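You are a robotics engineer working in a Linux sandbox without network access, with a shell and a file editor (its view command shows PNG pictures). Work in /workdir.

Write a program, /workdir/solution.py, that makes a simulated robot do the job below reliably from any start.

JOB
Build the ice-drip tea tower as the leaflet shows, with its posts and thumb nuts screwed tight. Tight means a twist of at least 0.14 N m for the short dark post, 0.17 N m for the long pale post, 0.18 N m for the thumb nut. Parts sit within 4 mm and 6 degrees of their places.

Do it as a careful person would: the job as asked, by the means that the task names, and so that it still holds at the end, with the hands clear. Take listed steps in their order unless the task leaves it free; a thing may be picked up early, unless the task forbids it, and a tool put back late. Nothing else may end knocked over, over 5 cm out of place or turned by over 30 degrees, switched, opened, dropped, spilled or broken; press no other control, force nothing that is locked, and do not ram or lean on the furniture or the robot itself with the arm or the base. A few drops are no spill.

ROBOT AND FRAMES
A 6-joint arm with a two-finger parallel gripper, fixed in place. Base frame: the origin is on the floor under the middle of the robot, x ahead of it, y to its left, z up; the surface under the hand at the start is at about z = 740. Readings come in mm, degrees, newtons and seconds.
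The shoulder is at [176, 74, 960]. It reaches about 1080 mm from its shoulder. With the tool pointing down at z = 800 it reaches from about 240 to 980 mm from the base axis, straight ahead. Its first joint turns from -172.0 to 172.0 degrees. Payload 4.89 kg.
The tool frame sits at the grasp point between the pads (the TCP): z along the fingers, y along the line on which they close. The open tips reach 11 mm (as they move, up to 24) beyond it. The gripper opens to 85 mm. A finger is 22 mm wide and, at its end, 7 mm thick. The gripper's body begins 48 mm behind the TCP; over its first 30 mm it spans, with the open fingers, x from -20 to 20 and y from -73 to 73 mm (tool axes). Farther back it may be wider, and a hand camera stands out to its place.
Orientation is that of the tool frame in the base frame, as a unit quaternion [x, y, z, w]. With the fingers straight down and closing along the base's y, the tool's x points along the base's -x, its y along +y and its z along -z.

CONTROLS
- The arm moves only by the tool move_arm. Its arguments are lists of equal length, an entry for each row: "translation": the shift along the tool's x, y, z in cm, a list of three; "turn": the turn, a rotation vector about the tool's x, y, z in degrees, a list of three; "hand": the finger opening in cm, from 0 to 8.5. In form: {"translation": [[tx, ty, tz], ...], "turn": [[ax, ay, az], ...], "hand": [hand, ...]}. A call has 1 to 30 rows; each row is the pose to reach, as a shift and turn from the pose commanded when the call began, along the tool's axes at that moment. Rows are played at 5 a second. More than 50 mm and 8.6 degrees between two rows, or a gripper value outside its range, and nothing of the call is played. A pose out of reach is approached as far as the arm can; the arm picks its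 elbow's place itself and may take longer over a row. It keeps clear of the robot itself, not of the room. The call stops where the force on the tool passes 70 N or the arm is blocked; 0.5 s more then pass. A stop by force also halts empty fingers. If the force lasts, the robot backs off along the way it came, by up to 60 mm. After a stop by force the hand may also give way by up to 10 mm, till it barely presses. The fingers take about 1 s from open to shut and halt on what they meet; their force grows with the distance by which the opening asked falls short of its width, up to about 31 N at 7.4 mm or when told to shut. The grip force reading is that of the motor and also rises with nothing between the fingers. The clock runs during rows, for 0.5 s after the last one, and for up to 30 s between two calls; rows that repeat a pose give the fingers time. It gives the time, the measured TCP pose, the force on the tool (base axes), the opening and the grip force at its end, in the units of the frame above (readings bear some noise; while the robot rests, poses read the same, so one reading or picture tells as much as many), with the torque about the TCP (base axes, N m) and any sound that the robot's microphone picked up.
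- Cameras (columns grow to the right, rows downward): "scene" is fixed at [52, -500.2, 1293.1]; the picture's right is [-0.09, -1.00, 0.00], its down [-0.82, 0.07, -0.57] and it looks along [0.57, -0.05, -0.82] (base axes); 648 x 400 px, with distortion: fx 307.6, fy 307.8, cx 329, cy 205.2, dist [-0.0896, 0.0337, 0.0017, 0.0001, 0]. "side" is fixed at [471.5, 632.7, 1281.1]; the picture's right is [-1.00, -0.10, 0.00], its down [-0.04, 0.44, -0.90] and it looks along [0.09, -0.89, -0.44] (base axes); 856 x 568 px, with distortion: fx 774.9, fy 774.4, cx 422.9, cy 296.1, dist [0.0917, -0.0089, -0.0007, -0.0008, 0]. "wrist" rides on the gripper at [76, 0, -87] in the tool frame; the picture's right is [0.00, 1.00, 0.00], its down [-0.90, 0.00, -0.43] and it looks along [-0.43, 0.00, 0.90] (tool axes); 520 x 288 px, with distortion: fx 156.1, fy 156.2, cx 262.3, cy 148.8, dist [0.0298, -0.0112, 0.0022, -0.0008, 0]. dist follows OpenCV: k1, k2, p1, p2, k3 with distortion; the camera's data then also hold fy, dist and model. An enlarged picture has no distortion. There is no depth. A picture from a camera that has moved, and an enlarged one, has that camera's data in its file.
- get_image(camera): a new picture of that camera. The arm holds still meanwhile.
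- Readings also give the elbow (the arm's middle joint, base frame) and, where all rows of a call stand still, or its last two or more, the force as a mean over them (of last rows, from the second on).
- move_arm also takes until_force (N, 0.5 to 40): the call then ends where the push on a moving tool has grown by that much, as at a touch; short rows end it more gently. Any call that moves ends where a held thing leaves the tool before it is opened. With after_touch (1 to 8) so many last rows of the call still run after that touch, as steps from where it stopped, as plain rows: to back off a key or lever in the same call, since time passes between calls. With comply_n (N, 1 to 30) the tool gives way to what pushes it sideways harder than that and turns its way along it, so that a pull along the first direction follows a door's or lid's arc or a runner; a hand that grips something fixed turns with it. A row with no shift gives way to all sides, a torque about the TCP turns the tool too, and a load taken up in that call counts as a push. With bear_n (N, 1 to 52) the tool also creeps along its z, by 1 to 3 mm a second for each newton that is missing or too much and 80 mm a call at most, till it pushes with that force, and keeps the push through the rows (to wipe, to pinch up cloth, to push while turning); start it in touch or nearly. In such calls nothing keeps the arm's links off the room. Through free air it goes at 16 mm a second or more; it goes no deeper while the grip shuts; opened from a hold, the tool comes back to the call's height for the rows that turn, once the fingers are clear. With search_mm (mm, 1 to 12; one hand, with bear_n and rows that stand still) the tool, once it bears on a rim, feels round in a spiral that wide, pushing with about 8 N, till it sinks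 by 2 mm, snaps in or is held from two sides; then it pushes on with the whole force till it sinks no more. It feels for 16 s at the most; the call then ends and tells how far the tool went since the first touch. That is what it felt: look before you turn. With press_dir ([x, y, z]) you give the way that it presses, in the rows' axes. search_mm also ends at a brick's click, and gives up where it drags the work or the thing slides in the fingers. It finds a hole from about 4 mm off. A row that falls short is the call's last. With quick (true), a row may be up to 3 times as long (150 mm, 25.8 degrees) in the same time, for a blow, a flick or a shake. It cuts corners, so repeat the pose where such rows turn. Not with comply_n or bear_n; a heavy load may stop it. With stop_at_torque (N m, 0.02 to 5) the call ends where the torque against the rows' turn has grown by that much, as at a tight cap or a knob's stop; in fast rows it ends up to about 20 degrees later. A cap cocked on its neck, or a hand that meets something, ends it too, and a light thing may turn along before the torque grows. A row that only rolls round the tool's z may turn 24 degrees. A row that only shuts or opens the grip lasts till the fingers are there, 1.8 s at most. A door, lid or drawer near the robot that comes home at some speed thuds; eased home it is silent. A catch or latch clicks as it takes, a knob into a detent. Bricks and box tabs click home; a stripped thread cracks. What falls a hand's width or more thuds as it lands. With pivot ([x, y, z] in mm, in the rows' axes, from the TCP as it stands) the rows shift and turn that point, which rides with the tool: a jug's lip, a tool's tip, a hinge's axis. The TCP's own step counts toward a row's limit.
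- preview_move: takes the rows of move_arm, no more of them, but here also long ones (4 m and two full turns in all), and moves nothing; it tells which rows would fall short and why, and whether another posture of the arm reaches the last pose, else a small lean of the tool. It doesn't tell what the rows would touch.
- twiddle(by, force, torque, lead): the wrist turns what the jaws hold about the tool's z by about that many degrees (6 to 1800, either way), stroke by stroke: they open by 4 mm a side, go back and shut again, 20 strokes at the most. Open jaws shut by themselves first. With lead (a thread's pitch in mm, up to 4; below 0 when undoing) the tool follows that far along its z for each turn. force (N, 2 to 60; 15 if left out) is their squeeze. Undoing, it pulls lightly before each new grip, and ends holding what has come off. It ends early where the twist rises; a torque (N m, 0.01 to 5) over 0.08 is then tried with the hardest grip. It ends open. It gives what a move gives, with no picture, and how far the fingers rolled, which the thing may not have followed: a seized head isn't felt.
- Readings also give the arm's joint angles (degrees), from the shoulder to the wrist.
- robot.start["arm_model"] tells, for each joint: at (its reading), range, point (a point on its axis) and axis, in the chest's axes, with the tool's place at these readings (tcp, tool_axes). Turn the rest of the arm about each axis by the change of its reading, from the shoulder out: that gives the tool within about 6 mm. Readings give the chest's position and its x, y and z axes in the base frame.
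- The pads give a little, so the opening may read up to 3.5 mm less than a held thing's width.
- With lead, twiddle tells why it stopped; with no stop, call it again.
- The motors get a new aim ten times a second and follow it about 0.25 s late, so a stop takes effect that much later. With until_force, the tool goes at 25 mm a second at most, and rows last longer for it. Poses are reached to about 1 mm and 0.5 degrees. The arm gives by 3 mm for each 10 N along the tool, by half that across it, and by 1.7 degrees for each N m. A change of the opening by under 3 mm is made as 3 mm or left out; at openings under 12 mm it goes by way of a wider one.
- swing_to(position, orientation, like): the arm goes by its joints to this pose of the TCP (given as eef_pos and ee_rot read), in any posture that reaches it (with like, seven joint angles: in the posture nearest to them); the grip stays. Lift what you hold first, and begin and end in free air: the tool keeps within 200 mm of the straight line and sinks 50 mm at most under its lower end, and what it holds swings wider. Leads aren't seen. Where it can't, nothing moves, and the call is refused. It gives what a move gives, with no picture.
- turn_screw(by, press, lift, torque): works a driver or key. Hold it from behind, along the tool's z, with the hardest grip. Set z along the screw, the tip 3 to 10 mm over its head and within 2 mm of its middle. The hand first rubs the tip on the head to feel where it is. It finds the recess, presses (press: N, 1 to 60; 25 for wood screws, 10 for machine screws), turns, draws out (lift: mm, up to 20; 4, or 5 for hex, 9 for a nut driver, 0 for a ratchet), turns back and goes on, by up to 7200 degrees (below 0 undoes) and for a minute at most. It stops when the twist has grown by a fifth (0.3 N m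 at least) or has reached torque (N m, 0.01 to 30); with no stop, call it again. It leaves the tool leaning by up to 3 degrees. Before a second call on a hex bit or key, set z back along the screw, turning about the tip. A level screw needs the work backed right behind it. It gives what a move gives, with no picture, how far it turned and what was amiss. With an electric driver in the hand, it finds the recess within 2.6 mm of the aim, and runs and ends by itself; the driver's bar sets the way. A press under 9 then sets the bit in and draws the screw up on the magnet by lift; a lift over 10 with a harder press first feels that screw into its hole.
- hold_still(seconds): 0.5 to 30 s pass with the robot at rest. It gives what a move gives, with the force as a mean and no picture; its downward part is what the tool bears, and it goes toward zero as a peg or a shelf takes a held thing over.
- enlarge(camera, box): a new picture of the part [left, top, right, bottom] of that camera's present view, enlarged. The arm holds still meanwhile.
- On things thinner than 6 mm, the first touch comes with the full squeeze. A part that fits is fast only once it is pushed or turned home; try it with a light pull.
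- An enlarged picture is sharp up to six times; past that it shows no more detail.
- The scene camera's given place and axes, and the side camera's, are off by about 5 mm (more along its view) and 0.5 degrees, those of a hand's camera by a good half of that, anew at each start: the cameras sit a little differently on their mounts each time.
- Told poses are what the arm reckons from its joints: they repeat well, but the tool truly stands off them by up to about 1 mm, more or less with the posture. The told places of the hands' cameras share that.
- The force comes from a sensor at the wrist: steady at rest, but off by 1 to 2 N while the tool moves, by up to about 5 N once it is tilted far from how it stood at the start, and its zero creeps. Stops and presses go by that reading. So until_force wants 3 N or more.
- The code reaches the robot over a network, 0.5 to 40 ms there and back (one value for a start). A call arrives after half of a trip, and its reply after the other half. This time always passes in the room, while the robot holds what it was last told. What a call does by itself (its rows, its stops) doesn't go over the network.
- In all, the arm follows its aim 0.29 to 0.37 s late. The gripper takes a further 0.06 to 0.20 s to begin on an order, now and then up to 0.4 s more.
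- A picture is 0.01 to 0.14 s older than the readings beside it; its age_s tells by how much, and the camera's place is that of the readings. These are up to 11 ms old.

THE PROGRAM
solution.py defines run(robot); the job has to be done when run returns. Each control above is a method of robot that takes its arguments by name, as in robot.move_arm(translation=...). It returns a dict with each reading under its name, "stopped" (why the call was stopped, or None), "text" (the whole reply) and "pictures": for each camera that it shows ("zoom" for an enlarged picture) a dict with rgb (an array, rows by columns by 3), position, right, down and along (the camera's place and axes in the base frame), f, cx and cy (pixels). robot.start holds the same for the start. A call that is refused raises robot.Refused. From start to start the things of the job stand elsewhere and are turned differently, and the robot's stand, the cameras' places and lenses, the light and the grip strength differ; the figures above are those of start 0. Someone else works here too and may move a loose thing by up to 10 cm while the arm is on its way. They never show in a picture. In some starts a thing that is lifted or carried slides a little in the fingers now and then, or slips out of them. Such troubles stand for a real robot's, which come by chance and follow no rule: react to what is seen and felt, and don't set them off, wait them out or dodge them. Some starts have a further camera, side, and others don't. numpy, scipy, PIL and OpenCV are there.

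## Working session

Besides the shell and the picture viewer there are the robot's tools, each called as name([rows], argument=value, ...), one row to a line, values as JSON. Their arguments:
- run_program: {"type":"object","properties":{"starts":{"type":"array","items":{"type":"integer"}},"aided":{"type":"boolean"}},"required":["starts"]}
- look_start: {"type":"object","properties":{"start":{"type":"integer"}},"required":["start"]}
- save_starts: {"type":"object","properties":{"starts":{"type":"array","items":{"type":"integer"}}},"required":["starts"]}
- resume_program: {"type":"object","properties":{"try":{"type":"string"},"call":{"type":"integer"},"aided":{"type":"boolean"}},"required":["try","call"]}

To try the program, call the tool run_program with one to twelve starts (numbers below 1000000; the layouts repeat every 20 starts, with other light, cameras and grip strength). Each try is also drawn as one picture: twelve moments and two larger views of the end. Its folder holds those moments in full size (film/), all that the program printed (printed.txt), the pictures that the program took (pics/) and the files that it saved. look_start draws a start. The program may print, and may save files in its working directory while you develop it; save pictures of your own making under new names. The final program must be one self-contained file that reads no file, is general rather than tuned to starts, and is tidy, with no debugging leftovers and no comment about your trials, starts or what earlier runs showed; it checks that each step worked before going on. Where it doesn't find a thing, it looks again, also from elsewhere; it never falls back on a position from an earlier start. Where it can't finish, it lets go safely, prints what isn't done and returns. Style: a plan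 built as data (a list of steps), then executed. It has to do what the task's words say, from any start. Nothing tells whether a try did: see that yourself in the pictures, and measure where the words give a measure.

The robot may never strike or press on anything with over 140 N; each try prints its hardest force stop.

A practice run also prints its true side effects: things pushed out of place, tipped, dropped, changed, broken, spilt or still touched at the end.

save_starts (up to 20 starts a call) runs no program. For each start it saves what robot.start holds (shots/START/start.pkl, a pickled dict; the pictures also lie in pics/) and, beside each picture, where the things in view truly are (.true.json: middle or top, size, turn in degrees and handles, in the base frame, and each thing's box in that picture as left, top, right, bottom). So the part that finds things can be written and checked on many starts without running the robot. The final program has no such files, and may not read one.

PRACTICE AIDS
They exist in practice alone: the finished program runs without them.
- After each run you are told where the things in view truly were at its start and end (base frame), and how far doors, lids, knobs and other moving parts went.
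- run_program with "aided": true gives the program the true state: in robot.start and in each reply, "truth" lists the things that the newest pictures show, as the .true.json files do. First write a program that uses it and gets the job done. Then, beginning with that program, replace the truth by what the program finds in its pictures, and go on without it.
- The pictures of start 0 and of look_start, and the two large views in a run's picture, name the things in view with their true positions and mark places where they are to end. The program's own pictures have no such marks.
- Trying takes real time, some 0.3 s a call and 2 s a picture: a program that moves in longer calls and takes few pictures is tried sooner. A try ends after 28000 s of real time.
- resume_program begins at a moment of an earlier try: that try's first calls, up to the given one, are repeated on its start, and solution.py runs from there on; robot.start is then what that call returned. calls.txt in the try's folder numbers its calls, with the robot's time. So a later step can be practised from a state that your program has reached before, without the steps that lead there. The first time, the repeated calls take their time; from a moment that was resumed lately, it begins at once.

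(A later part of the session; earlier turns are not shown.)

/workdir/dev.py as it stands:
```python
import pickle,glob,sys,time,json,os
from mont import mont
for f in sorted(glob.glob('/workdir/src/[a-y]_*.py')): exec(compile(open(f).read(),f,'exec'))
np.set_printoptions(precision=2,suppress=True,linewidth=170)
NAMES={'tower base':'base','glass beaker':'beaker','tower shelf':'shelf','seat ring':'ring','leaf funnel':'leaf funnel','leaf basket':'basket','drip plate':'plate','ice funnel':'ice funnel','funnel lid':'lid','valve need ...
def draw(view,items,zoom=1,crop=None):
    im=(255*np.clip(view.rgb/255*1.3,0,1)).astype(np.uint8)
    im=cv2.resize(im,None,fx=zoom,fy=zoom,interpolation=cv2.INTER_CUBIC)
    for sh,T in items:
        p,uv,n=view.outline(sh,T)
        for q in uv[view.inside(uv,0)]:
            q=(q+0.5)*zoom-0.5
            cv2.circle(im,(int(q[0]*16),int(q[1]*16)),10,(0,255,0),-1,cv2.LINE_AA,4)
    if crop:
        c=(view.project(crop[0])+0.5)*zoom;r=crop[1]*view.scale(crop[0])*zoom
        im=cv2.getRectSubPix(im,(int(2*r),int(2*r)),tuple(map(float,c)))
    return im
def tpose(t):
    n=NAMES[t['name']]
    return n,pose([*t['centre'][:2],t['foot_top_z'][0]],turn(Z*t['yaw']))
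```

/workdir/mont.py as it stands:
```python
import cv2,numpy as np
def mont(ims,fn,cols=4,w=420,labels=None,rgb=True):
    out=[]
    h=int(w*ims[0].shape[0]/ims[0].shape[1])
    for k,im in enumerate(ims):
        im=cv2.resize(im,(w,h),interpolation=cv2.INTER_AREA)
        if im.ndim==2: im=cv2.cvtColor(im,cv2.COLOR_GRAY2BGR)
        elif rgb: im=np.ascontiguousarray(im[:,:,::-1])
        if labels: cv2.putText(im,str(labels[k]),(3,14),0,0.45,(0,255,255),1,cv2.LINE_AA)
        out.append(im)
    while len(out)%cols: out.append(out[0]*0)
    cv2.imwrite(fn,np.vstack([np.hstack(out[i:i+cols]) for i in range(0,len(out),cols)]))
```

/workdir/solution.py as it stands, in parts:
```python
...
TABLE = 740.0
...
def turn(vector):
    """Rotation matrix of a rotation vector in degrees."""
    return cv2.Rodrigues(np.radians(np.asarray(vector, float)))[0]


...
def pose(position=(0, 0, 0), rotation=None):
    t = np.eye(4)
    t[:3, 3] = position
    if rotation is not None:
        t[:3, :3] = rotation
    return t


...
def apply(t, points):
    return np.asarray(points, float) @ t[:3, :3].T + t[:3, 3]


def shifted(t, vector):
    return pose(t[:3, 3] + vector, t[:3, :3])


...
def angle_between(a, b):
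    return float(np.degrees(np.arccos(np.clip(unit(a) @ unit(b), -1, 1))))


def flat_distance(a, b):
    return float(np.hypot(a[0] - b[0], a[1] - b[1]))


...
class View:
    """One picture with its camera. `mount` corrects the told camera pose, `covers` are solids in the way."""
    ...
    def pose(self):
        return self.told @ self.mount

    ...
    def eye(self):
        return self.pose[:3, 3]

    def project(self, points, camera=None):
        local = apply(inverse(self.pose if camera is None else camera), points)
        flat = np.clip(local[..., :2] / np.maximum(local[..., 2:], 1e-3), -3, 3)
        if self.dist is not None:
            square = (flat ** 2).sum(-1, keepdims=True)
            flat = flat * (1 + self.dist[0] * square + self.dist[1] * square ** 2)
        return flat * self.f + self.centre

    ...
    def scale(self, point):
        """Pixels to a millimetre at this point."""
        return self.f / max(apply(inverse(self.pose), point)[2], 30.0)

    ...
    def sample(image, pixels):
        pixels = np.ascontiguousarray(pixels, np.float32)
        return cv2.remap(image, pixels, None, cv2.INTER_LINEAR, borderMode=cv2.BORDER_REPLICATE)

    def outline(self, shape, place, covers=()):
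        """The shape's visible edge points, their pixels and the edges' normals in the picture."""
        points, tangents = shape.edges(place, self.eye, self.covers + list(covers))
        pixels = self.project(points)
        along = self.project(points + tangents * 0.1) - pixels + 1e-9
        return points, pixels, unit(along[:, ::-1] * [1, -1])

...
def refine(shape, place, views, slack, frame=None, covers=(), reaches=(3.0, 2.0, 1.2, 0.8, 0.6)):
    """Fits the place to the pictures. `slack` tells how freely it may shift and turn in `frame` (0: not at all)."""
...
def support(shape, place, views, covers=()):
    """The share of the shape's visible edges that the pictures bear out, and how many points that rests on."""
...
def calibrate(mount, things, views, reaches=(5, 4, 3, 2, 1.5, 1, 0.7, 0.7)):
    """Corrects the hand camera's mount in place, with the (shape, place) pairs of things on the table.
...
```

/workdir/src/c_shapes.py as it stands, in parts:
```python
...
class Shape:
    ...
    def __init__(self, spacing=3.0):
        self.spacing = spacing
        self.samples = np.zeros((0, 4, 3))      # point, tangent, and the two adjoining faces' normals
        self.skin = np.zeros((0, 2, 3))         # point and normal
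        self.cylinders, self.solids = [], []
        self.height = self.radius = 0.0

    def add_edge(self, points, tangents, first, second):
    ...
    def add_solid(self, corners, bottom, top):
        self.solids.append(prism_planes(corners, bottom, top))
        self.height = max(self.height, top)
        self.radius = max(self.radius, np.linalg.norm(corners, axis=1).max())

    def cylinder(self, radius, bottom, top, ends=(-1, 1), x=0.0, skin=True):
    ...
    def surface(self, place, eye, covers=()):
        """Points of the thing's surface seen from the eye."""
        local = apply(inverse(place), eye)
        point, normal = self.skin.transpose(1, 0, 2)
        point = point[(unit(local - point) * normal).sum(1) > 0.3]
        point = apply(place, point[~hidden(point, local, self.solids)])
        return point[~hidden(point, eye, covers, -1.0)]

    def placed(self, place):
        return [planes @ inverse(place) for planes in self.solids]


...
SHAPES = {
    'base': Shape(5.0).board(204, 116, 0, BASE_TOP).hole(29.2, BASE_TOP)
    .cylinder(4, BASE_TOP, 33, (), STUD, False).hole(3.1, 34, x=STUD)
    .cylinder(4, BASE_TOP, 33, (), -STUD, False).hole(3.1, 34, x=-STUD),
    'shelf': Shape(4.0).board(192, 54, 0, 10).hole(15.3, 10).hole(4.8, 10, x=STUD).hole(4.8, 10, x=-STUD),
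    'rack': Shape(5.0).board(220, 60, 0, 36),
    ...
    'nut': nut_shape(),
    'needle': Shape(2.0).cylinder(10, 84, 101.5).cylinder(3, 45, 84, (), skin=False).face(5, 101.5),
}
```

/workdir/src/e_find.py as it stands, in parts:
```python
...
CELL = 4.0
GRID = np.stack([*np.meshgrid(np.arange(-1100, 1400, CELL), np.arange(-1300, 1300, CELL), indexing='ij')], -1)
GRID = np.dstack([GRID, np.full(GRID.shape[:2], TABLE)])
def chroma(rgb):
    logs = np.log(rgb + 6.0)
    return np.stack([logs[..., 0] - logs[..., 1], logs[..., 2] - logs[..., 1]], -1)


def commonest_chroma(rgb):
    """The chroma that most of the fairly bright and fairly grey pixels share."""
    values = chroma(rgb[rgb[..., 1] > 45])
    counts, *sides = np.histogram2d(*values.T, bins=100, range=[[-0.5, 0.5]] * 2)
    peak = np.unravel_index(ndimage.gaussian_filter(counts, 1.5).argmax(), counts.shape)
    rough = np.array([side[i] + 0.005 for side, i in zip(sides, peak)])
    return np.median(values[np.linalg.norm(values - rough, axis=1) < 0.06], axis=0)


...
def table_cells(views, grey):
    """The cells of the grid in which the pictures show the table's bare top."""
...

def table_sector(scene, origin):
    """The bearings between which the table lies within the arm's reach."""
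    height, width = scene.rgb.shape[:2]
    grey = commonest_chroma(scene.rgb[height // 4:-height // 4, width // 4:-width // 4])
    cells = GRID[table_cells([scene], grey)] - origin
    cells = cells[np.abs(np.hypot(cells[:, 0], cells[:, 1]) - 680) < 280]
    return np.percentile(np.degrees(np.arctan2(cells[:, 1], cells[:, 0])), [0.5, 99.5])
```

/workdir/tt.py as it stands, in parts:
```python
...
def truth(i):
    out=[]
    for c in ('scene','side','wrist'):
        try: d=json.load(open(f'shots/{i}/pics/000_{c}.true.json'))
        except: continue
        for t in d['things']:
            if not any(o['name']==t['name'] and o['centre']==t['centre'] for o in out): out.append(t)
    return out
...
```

View /workdir/v/a.png

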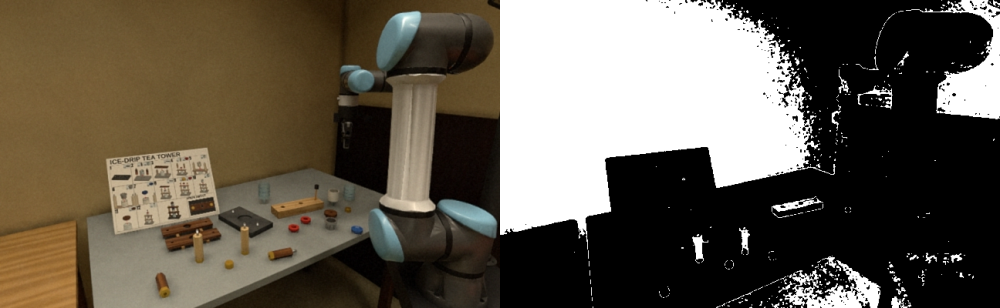

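```bash
cd /workdir
python3 - <<'E'
import re
s=open('src/e_find.py').read()
s=s.replace('''    values = chroma(rgb[rgb[..., 1] > 45])
    counts, *sides = np.histogram2d(*values.T, bins=100, range=[[-0.5, 0.5]] * 2)''','''    values = chroma(rgb[rgb[..., 1] > 45])
    counts, *sides = np.histogram2d(*values.T, bins=(40, 50), range=[[-0.2, 0.2], [-0.3, 0.2]])''')
i=s.index('def table_sector')
s=s[:i]+'''def table_sector(cells, origin):
    """The bearings between which these cells of the table lie within the arm's reach."""
    places = GRID[cells] - origin
    places = places[np.abs(np.hypot(places[:, 0], places[:, 1]) - 680) < 280]
    if len(places) < 200:
        return None
    return np.percentile(np.degrees(np.arctan2(places[:, 1], places[:, 0])), [0.5, 99.5])


def ramp(values, zero, one):
    return np.clip((values - zero) / (one - zero), 0, 1)


# How well a pixel suits a colour, from its red and blue (both against the table's) and its brightness.
COLOURS = {
    'red': lambda r, b, light: ramp(r, 0.45, 0.7) * ramp(b + 0.6 * r, -0.05, 0.15),
    'blue': lambda r, b, light: ramp(b, 0.07, 0.2),
    'glass': lambda r, b, light: ramp(r, -0.025, -0.07) * ramp(b, 0.2, 0.1),
    'brown': lambda r, b, light: ramp(r, 0.12, 0.24) * ramp(b + 1.5 * r, -0.08, 0.05) * ramp(b + 0.45 * r, 0.2, 0.05),
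    'pale': lambda r, b, light: ramp(r, 0.07, 0.13) * ramp(b + 1.2 * r, 0.05, -0.03) * ramp(b, -0.9, -0.65),
    'brass': lambda r, b, light: ramp(b + 2.2 * np.maximum(r, 0), -0.03, -0.2) * ramp(b, -0.15, -0.3),
    'grey': lambda r, b, light: ramp(np.abs(r - 0.05), 0.13, 0.08) * ramp(np.abs(b + 0.05), 0.2, 0.12),
    'slate': lambda r, b, light: ramp(np.abs(r - 0.04), 0.14, 0.08) * ramp(np.abs(b), 0.2, 0.12) * ramp(light, 1.1, 0.5),
    'black': lambda r, b, light: ramp(light, 0.55, 0.3) * ramp(r, 0.45, 0.3),
}


class Kind:
    """What the parts of one name share: colour, number, the turn after which they look the same, ways to rest."""

    def __init__(self, name, colour, count, symmetry, tilts, rare_tilts=()):
        self.name, self.colour, self.count, self.symmetry = name, colour, count, symmetry
        self.tilts, self.rare_tilts = tilts, rare_tilts
        self.shape = SHAPES[name]


KINDS = {kind.name: kind for kind in (
    Kind('base', 'slate', 1, 180, (0,)),
    Kind('shelf', 'brown', 2, 180, (0,)),
    Kind('rack', 'pale', 1, 180, (0,)),
    Kind('ring', 'red', 2, 0, (0,), (180,)),
    Kind('plate', 'blue', 1, 0, (0,), (180,)),
    Kind('dark post', 'brown', 2, 60, (90,), (0,)),
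    Kind('lid', 'brown', 1, 0, (0,), (180,)),
    Kind('pale post', 'pale', 2, 60, (0,), (90,)),
    Kind('nut', 'brass', 2, 0, (0,), (180, 90)),
    Kind('beaker', 'glass', 1, 0, (0,), (90, 180)),
    Kind('ice funnel', 'glass', 1, 0, (0, 90), (51, 180)),
    Kind('basket', 'grey', 1, 0, (0,), (82, 180)),
    Kind('leaf funnel', 'grey', 1, 0, (0, 90, 57), (180,)),
    Kind('needle', 'black', 1, 0, (0,), (85,)),
)}
RAISED = {'shelf': 12.0, 'needle': 5.0}     # by the slats and by the rack's floor


class Thing:
    def __init__(self, kind, place, score=1.0):
        self.kind, self.name, self.shape = kind, kind.name, kind.shape
        self.place, self.score = place, score

    @property
    def middle(self):
        return apply(self.place, Z * self.shape.height / 2)

    @property
    def tilt(self):
        return angle_between(self.place[:3, 2], Z)

    @property
    def solids(self):
        return self.shape.placed(self.place)


def clearance(points, solids):
    """How far each point lies outside the nearest of the convex solids (a little less near corners)."""
    result = np.full(points.shape[:-1], np.inf)
    for planes in solids:
        result = np.minimum(result, (points @ planes[:, :3].T + planes[:, 3]).max(-1))
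    return result


def resting(kind, spot, yaw, tilt, floor=TABLE):
    """The place of a part that rests on the floor with its middle over the spot."""
    rotation = turn(Z * yaw) @ turn(Y * tilt)
    middle = rotation[:, 2] * kind.shape.height / 2
    lowest = (kind.shape.corners @ rotation[2]).min()
    return pose([spot[0] - middle[0], spot[1] - middle[1], floor - lowest], rotation)


class Finder:
    """Looks for parts in pictures: colour proposes spots, edges settle the place."""

    def __init__(self, grey, table):
        self.grey = grey
        self.cells = table
        self.box = ndimage.find_objects(table.astype(int))[0]

    def tint(self, view, colour):
        if colour not in view.fields:
            red, blue = np.moveaxis(chroma(view.rgb) - self.grey, -1, 0)
            bare = view.rgb[..., 1][np.hypot(red, blue) < 0.05]
            light = view.rgb[..., 1] / (np.percentile(bare, 65) if len(bare) > 500 else 100.0)
            view.fields[colour] = COLOURS[colour](red, blue, light).astype(np.float32)
        return view.fields[colour]

    def spots(self, kind, height, views, others, area=None):
        """Spots that are worth a closer search, the likeliest first."""
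        places = GRID[self.box] + Z * height
        total, seen = np.zeros((2, *places.shape[:2]), np.float32)
        for view in views:
            pixels = view.project(places)
            values = self.tint(view, kind.colour)
            if kind.colour == 'grey':
                values = values * np.linalg.norm(view.field(0.5), axis=2) ** 2
            inside = view.inside(pixels) & (view.sample(self.tint(view, 'black'), pixels) < 2)
            total += view.sample(values, pixels) * inside
            seen += inside
        free = self.cells[self.box].copy()
        for other in others:
            near = np.linalg.norm(places - other.middle, axis=-1) < 160
            if not (kind.name == 'needle' and other.name == 'rack'):
                free[near] &= clearance(places[near] * [1, 1, 0] + Z * other.middle[2], other.solids) > 7
        if area is not None:
            free &= np.linalg.norm((places - area[0])[..., :2], axis=-1) < area[1]
        size = min(kind.shape.radius, 50.0) * 0.6 / CELL
        likely = ndimage.gaussian_filter(total / (seen + 0.3) * free, size)
        peaks = (likely == ndimage.maximum_filter(likely, int(3 * size) | 1)) & free & (likely > 0.04)
        return places[peaks][np.argsort(-likely[peaks])]

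    @staticmethod
    def best_views(point, views, count=4):
        def framing(view):
            pixel = view.project(point)
            return min(40.0, np.minimum(pixel, view.size - pixel).min() / view.scale(point)) + view.scale(point)
        return [v for v in sorted(views, key=framing, reverse=True)[:count] if framing(v) > 0]

    def sweep(self, kind, place, views, radius, step, covers=()):
        """The best level shift of the place within the radius, and its merit."""
        line = np.arange(-radius, radius + 0.1, step)
        shifts = np.array([[x, y, 0] for x in line for y in line if x * x + y * y <= 1.2 * radius ** 2])
        edge, edges, tint, tints = np.zeros((4, len(shifts)))
        for view in views:
            points, _, normals = view.outline(kind.shape, place, covers)
            if len(points) > 3:
                some = slice(None, None, 1 + len(points) // 90)
                doubled = np.c_[normals[:, 0] ** 2 - normals[:, 1] ** 2, 2 * normals[:, 0] * normals[:, 1]][some]
                pixels = view.project(points[some] + shifts[:, None])
                field = view.field(0.45 * step * view.scale(place[:3, 3]))
                edge += ((view.sample(field, pixels) * doubled).sum(2) * view.inside(pixels)).sum(1)
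                edges += view.inside(pixels).sum(1)
            points = kind.shape.surface(place, view.eye, view.covers + list(covers))
            if len(points):
                pixels = view.project(points + shifts[:, None])
                tint += (view.sample(self.tint(view, kind.colour), pixels) * view.inside(pixels)).sum(1)
                tints += view.inside(pixels).sum(1)
        merit = edge / (edges + 15) + 0.4 * tint / (tints + 3)
        return shifted(place, shifts[merit.argmax()]), merit.max()

    def judge(self, kind, place, views, covers=()):
        """From 0 to 1: how well edges and colour bear out a part at this place."""
        share, count = support(kind.shape, place, views, covers)
        tints = [np.zeros(0)]
        for view in views:
            pixels = view.project(kind.shape.surface(place, view.eye, view.covers + list(covers)))
            if view.inside(pixels).any():
                tints.append(view.sample(self.tint(view, kind.colour), pixels[view.inside(pixels)][None])[0])
        tints = np.concatenate(tints)
        colour = (tints.sum() + 0.5) / (len(tints) + 1)
        return share * count / (count + 6) * float(ramp(colour, 0.05, 0.5))

    def settle(self, kind, place, views, others):
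        """A part refined from a place that is right to a few millimetres, still resting as it does."""
        covers = [s for other in others if flat_distance(other.middle, place[:3, 3]) < 190 for s in other.solids]
        round_ = kind.symmetry == 0 and abs(place[2, 2]) > 0.99
        slack = [8, 8, 0, 0, 0, 0 if round_ else 8]
        place = refine(kind.shape, place, views, slack, covers=covers)
        return Thing(kind, place, self.judge(kind, place, views, covers))

    def search(self, kind, spot, tilt, floor, views, others):
        """The part that best explains the pictures near the spot, with this tilt."""
        long = kind.shape.radius > 60
        period = kind.symmetry if tilt % 180 == 0 else 360
        yaws = np.arange(0, max(period, 1), 6 if long else 12)
        radius = 40 if long else 24
        views = self.best_views(resting(kind, spot, 0, tilt, floor)[:3, 3] * Z + [*spot[:2], 20], views)
        tried = [self.sweep(kind, resting(kind, spot, yaw, tilt, floor), views[:3], radius, 5 if long else 4)
                 for yaw in yaws]
        tried.sort(key=lambda item: -item[1])
        found = [self.settle(kind, self.sweep(kind, place, views, 4, 2)[0], views, others) for place, _ in tried[:3]]
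        return max(found, key=lambda thing: thing.score)

    def candidates(self, kind, tilts, views, others, area=None, floor=None, limit=5):
        found = []
        for tilt in tilts:
            level = TABLE + RAISED.get(kind.name, 0) * (tilt == 0) if floor is None else floor
            place = resting(kind, (0, 0), 0, tilt, level)
            height = np.percentile(apply(place, kind.shape.skin[:, 0])[:, 2], 70) - TABLE
            for spot in self.spots(kind, height, views, others, area)[:limit]:
                if not any(t.score > 0.6 and flat_distance(t.middle, spot) < 25 for t in found):
                    found.append(self.search(kind, spot, tilt, level, views, others))
        return sorted(found, key=lambda thing: -thing.score)


def overlap(a, b):
    """Whether two things cannot both be where they are thought to be."""
    if {a.name, b.name} == {'needle', 'rack'}:
        return False
    return any(clearance(apply(p.place, np.vstack([p.shape.skin[:, 0], Z * p.shape.height / 2])), q.solids).min() < -3
               for p, q in ((a, b), (b, a)))
'''
open('src/e_find.py','w').write(s)
s=open('src/c_shapes.py').read()
s=s.replace('''        self.height = self.radius = 0.0
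''','''        self.corners = np.zeros((0, 3))
        self.height = self.radius = 0.0
''').replace('''        self.height = max(self.height, top)
''','''        self.corners = np.vstack([self.corners] + [np.c_[corners, np.full(len(corners), z)] for z in (bottom, top)])
        self.height = max(self.height, top)
''').replace("cylinder(3, 45, 84","cylinder(3, 0, 84")
open('src/c_shapes.py','w').write(s)
E
cat > t5.py <<'E'
from dev import *
for f in sys.argv[1:]:
    d=pickle.load(open(f,'rb'));mount=np.eye(4)
    views=[View(x['pic'],mount) for x in d['shots']]
    sv=[v for v,x in zip(views,d['shots']) if x['tag']=='survey']
    t0=time.time()
    g=commonest_chroma(np.vstack([v.rgb for v in sv]))
    cells=table_cells(sv,g)
    hull=cv2.convexHull(np.argwhere(cells)[:,::-1].astype(np.int32));table=cv2.fillConvexPoly(np.zeros(cells.shape,np.uint8),hull,1)>0
    F=Finder(g,table);things=[]
    for n,k in KINDS.items():
        t1=time.time()
        c=F.candidates(k,k.tilts,sv if n=='base' else views,things)
        if n=='base':
            c[0].place=calibrate(mount,[(k.shape,c[0].place)],views)[0]
        got=[]
        for t in c:
            if len(got)<k.count and not any(overlap(t,o) for o in things+got): got.append(t)
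        rest=[t for t in c if not any(overlap(t,o) for o in got)]
        things+=got
        tr=[t for t in d['truth'] if NAMES[t['name']]==n]
        err=[round(min(flat_distance(t['centre'],o.middle) for o in got),1) for t in tr] if got else None
        print(n.ljust(12),[(round(t.score,2),round(t.tilt)) for t in got],'next',[(round(t.score,2),round(t.tilt)) for t in rest[:2]],'err',err,round(time.time()-t1,1))
    print(f,time.time()-t0)
    mont([draw(v,[(t.shape,t.place) for t in things],2) for v in views[6:12]],'v/a.png',cols=2,w=850)
E
python3 t5.py runs/006_start35/data.pkl
```

```text
base         [(0.63, 0)] next [(0.16, 0), (0.14, 0)] err [0.8] 2.3
shelf        [(0.76, 0), (0.26, 0)] next [(0.19, 0), (0.04, 0)] err [0.9, 89.6] 1.9
rack         [(0.52, 0)] next [(0.41, 0), (0.33, 0)] err [] 1.4
ring         [(0.8, 0), (0.74, 0)] next [(0.8, 0), (0.74, 0)] err [1.1, 0.7] 0.3
plate        [(0.71, 0)] next [(0.71, 0), (0.07, 0)] err [0.8] 0.3
dark post    [(0.61, 90), (0.39, 90)] next [(0.37, 90), (0.25, 90)] err [331.7, 0.7] 1.2
lid          [(0.73, 0)] next [(0.73, 0), (0.25, 0)] err [1.1] 0.3
pale post    [(0.71, 0), (0.67, 0)] next [(0.12, 0), (0.07, 0)] err [0.2] 0.6
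nut          [(0.77, 0), (0.74, 0)] next [(0.3, 0), (0.03, 0)] err [0.7] 0.4
beaker       [(0.58, 0)] next [(0.27, 0)] err [0.9] 0.3
ice funnel   [(0.43, 0)] next [(0.17, 0), (0.13, 0)] err [0.8] 1.4
basket       [(0.63, 0)] next [(0.25, 0), (0.24, 0)] err [1.2] 0.4
leaf funnel  [(0.5, 57)] next [(0.28, 57), (0.27, 90)] err [0.8] 3.1
needle       [(0.11, 0)] next [(0.11, 0), (0.09, 0)] err [237.5] 0.2
runs/006_start35/data.pkl 14.64416241645813
```

View /workdir/v/a.png

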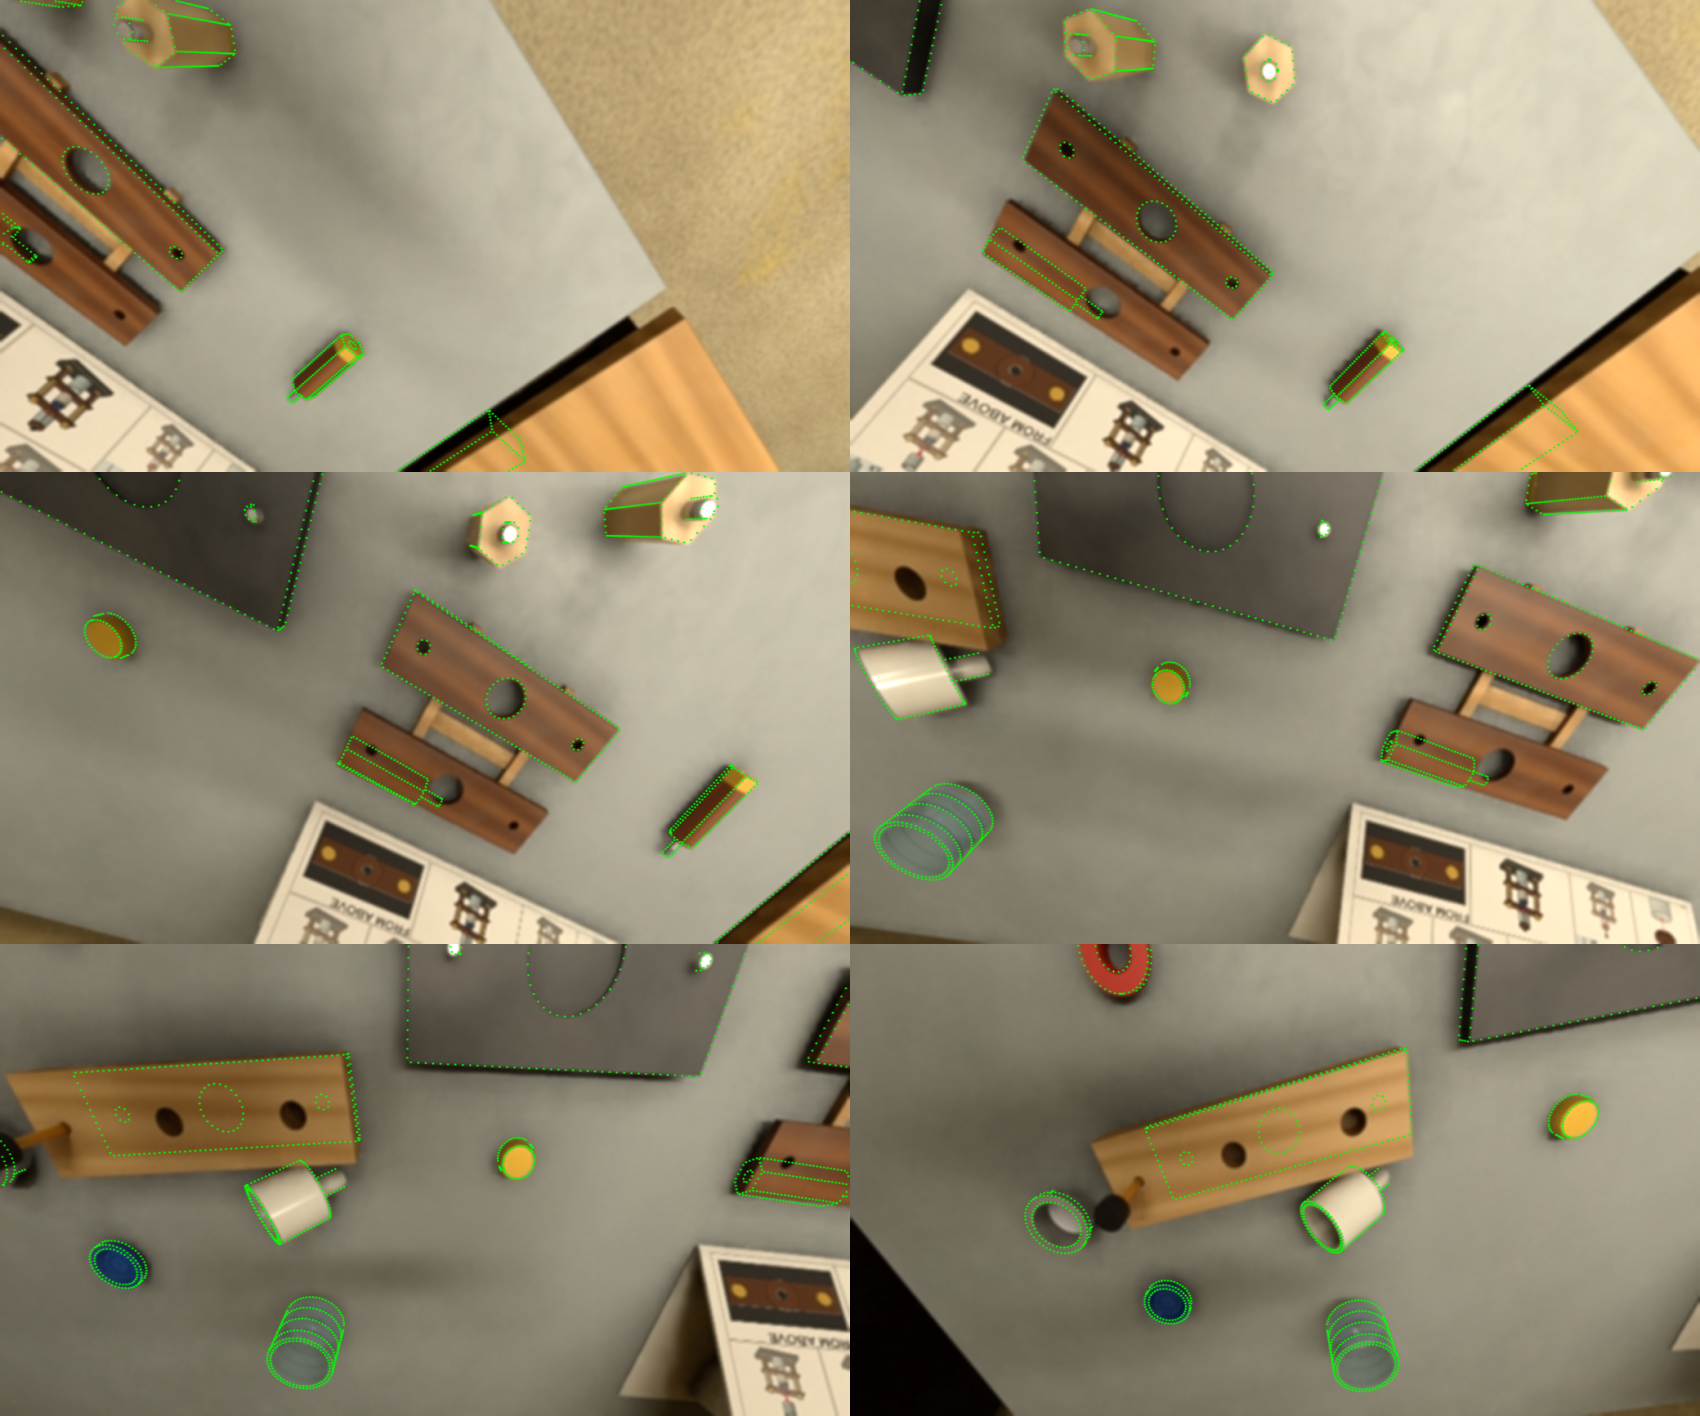

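```bash
cd /workdir; ls; wc -l src/*; cat src/a_geom.py src/b_arm.py
```

```text
dev.py
exp_collect.py
meas.py
mont.py
pics
runs
shots
solution.py
src
start0
t1.py
t2.py
t3.py
t4.py
t5.py
tt.py
v
   71 src/a_geom.py
  127 src/b_arm.py
  187 src/c_shapes.py
  186 src/d_view.py
  250 src/e_find.py
  821 total
import cv2
import numpy as np
from scipy import ndimage
from scipy.optimize import least_squares
from scipy.spatial.transform import Rotation

# ----------------------------------------------------------------------------
# Geometry: millimetres, degrees, 4 x 4 poses
# ----------------------------------------------------------------------------

X, Y, Z = np.eye(3)
TABLE = 740.0


def unit(v):
    v = np.asarray(v, float)
    return v / np.linalg.norm(v, axis=-1, keepdims=True)


def turn(vector):
    """Rotation matrix of a rotation vector in degrees."""
    return cv2.Rodrigues(np.radians(np.asarray(vector, float)))[0]


def turn_vector(rotation):
    return Rotation.from_matrix(rotation[:3, :3]).as_rotvec(degrees=True)


def pose(position=(0, 0, 0), rotation=None):
    t = np.eye(4)
    t[:3, 3] = position
    if rotation is not None:
        t[:3, :3] = rotation
    return t


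def inverse(t):
    return pose(-t[:3, :3].T @ t[:3, 3], t[:3, :3].T)


def apply(t, points):
    return np.asarray(points, float) @ t[:3, :3].T + t[:3, 3]


def shifted(t, vector):
    return pose(t[:3, 3] + vector, t[:3, :3])


def heading(angle):
    return np.array([np.cos(np.radians(angle)), np.sin(np.radians(angle)), 0.0])


def bearing(v):
    return float(np.degrees(np.arctan2(v[1], v[0])))


def wrap(angle, period=360.0):
    return (angle + period / 2) % period - period / 2


def angle_between(a, b):
    return float(np.degrees(np.arccos(np.clip(unit(a) @ unit(b), -1, 1))))


def flat_distance(a, b):
    return float(np.hypot(a[0] - b[0], a[1] - b[1]))


def hand_axes(yaw, lean=0.0):
    """Tool axes: fingers down, the camera facing `yaw`, the tips leaning that way by `lean`."""
    return turn(Z * yaw) @ turn(Y * (180.0 - lean))


# ----------------------------------------------------------------------------
# The arm
# ----------------------------------------------------------------------------

class Kinematics:
    """Closed-form kinematics of the arm in its elbow-up posture, sized from the robot's own model."""

    def __init__(self, start):
        model = start['arm_model']
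        points = np.array(model['point']) + start['chest position']
        side = np.array(model['axis'][1])
        self.origin = points[0]
        self.upper = np.linalg.norm(np.cross(points[3] - points[1], side))
        self.fore = np.linalg.norm(np.cross(points[4] - points[3], side))
        self.offset = (points[5] - points[0]) @ side
        self.elbow_offset = (points[3] - points[0]) @ side
        tcp = np.array(model['tcp']) + start['chest position']
        self.link = abs((tcp - points[5]) @ model['axis'][5])
        self.length = (tcp - points[5]) @ model['axis'][6]
        self.limits = np.array(model['range'])[[0, 1, 3, 4, 5, 6]]

    def forward(self, q):
        """The tool's pose, and the elbow and the three wrist joints' places."""
        swing = turn(Z * q[0])
        ahead, side = swing[:, 0], swing[:, 1]
        a, b = np.radians([q[1], q[1] + q[2]])
        elbow = self.origin + self.elbow_offset * side + self.upper * (np.sin(a) * ahead + np.cos(a) * Z)
        first = elbow + self.fore * (np.sin(b) * ahead + np.cos(b) * Z)
        second = first + (self.offset - self.elbow_offset) * side
        pitched = swing @ turn(Y * (q[1] + q[2] - q[3]))
        third = second + self.link * pitched[:, 0]
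        axes = pitched @ turn(X * (90 - q[4])) @ turn(Y * 180) @ turn(Z * q[5])
        return pose(third + self.length * axes[:, 2], axes), np.array([elbow, first, second, third])

    def solve(self, tool, margin=4.0):
        """Joint angles for a tool pose, or None where it is out of easy reach."""
        axis = tool[:3, 2]
        wrist = tool[:3, 3] - self.length * axis - self.origin
        radius = np.hypot(wrist[0], wrist[1])
        if radius < self.offset + 130:
            return None
        q0 = bearing(wrist) - np.degrees(np.arcsin(self.offset / radius))
        ahead, side = heading(q0), heading(q0 + 90)
        link = np.cross(axis, side)
        if np.linalg.norm(link) < 0.4:
            return None
        link = unit(link)
        pitch = np.degrees(np.arctan2(-link[2], link @ ahead))
        x, z = (wrist - self.link * link) @ ahead, (wrist - self.link * link)[2]
        bend = (x * x + z * z - self.upper ** 2 - self.fore ** 2) / (2 * self.upper * self.fore)
        if abs(bend) > np.cos(np.radians(10 + 2 * margin)):
            return None
        q2 = np.arccos(bend)
        q1 = np.arctan2(x, z) - np.arctan2(self.fore * np.sin(q2), self.upper + self.fore * bend)
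        q1, q2 = np.degrees([q1, q2])
        q4 = np.degrees(np.arccos(np.clip(axis @ side, -1, 1)))
        q = np.array([q0, q1, q2, q1 + q2 - pitch, q4, 0.0])
        q[5] = bearing(self.forward(q)[0][:3, :3].T @ tool[:3, 0])
        inside = np.all(q > self.limits[:, 0] + margin) and np.all(q < self.limits[:, 1] - margin)
        return q if inside else None


class Arm:
    """Moves the tool through absolute poses and keeps the latest readings."""

    def __init__(self, robot):
        self.robot = robot
        self.kin = Kinematics(robot.start)
        self.hand = float(min(robot.start['opening'], 85.0))
        self.note(robot.start)
        self.aim = self.tool.copy()

    def note(self, reply):
        self.reply = reply
        self.tool = pose(reply['eef_pos'], Rotation.from_quat(reply['ee_rot']).as_matrix())
        self.joints = np.array(reply['joint angles'])[[0, 1, 3, 4, 5, 6]]
        self.opening = reply['opening']
        self.force = np.array(reply.get('mean force', reply['force']))
        return reply

    def play(self, poses, hand=None, **options):
        """One call through these poses. Returns the reason for a stop, or None."""
        if hand is not None:
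            self.hand = float(np.clip(hand, 0, 85))
        steps = [inverse(self.aim) @ p for p in poses]
        reply = self.note(self.robot.move_arm(
            translation=[(s[:3, 3] / 10).tolist() for s in steps],
            turn=[turn_vector(s).tolist() for s in steps],
            hand=[self.hand / 10] * len(steps), **options))
        off = inverse(poses[-1]) @ self.tool
        astray = np.linalg.norm(off[:3, 3]) > 2.5 or np.linalg.norm(turn_vector(off)) > 1.0
        self.aim = self.tool.copy() if reply['stopped'] or astray or 'bear_n' in options else poses[-1]
        return reply['stopped']

    def follow(self, poses, hand=None, **options):
        """Plays any number of poses, in as many calls as it takes."""
        for first in range(0, len(poses), 20):
            stop = self.play(poses[first:first + 20], hand, **options)
            if stop:
                return stop
        return None

    @staticmethod
    def line(start, end, step=45.0, angle=8.0):
        shift, spin = end[:3, 3] - start[:3, 3], turn_vector(inverse(start) @ end)
        count = int(max(1, np.ceil(np.linalg.norm(shift) / step), np.ceil(np.linalg.norm(spin) / angle)))
        return [pose(start[:3, 3] + shift * s, start[:3, :3] @ turn(spin * s))
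                for s in np.arange(1, count + 1) / count]

    def arc(self, start, end):
        """Poses between two reachable ones, with all joints turning evenly."""
        a, b = self.kin.solve(start, -3.0), self.kin.solve(end, -3.0)
        if a is None or b is None:
            return self.line(start, end)
        count = 1
        while True:
            poses = [self.kin.forward(a + (b - a) * s)[0] for s in np.arange(1, count) / count] + [end]
            steps = [inverse(p) @ n for p, n in zip([start] + poses, poses)]
            size = max(max(np.linalg.norm(s[:3, 3]) / 47, np.linalg.norm(turn_vector(s)) / 8.2) for s in steps)
            if size <= 1 and np.abs(b - a).max() <= 12 * count:
                return poses
            count = max(count + 1, int(count * size))

    def move(self, target, hand=None, step=45.0, **options):
        return self.follow(self.line(self.aim, target, step), hand, **options)
```

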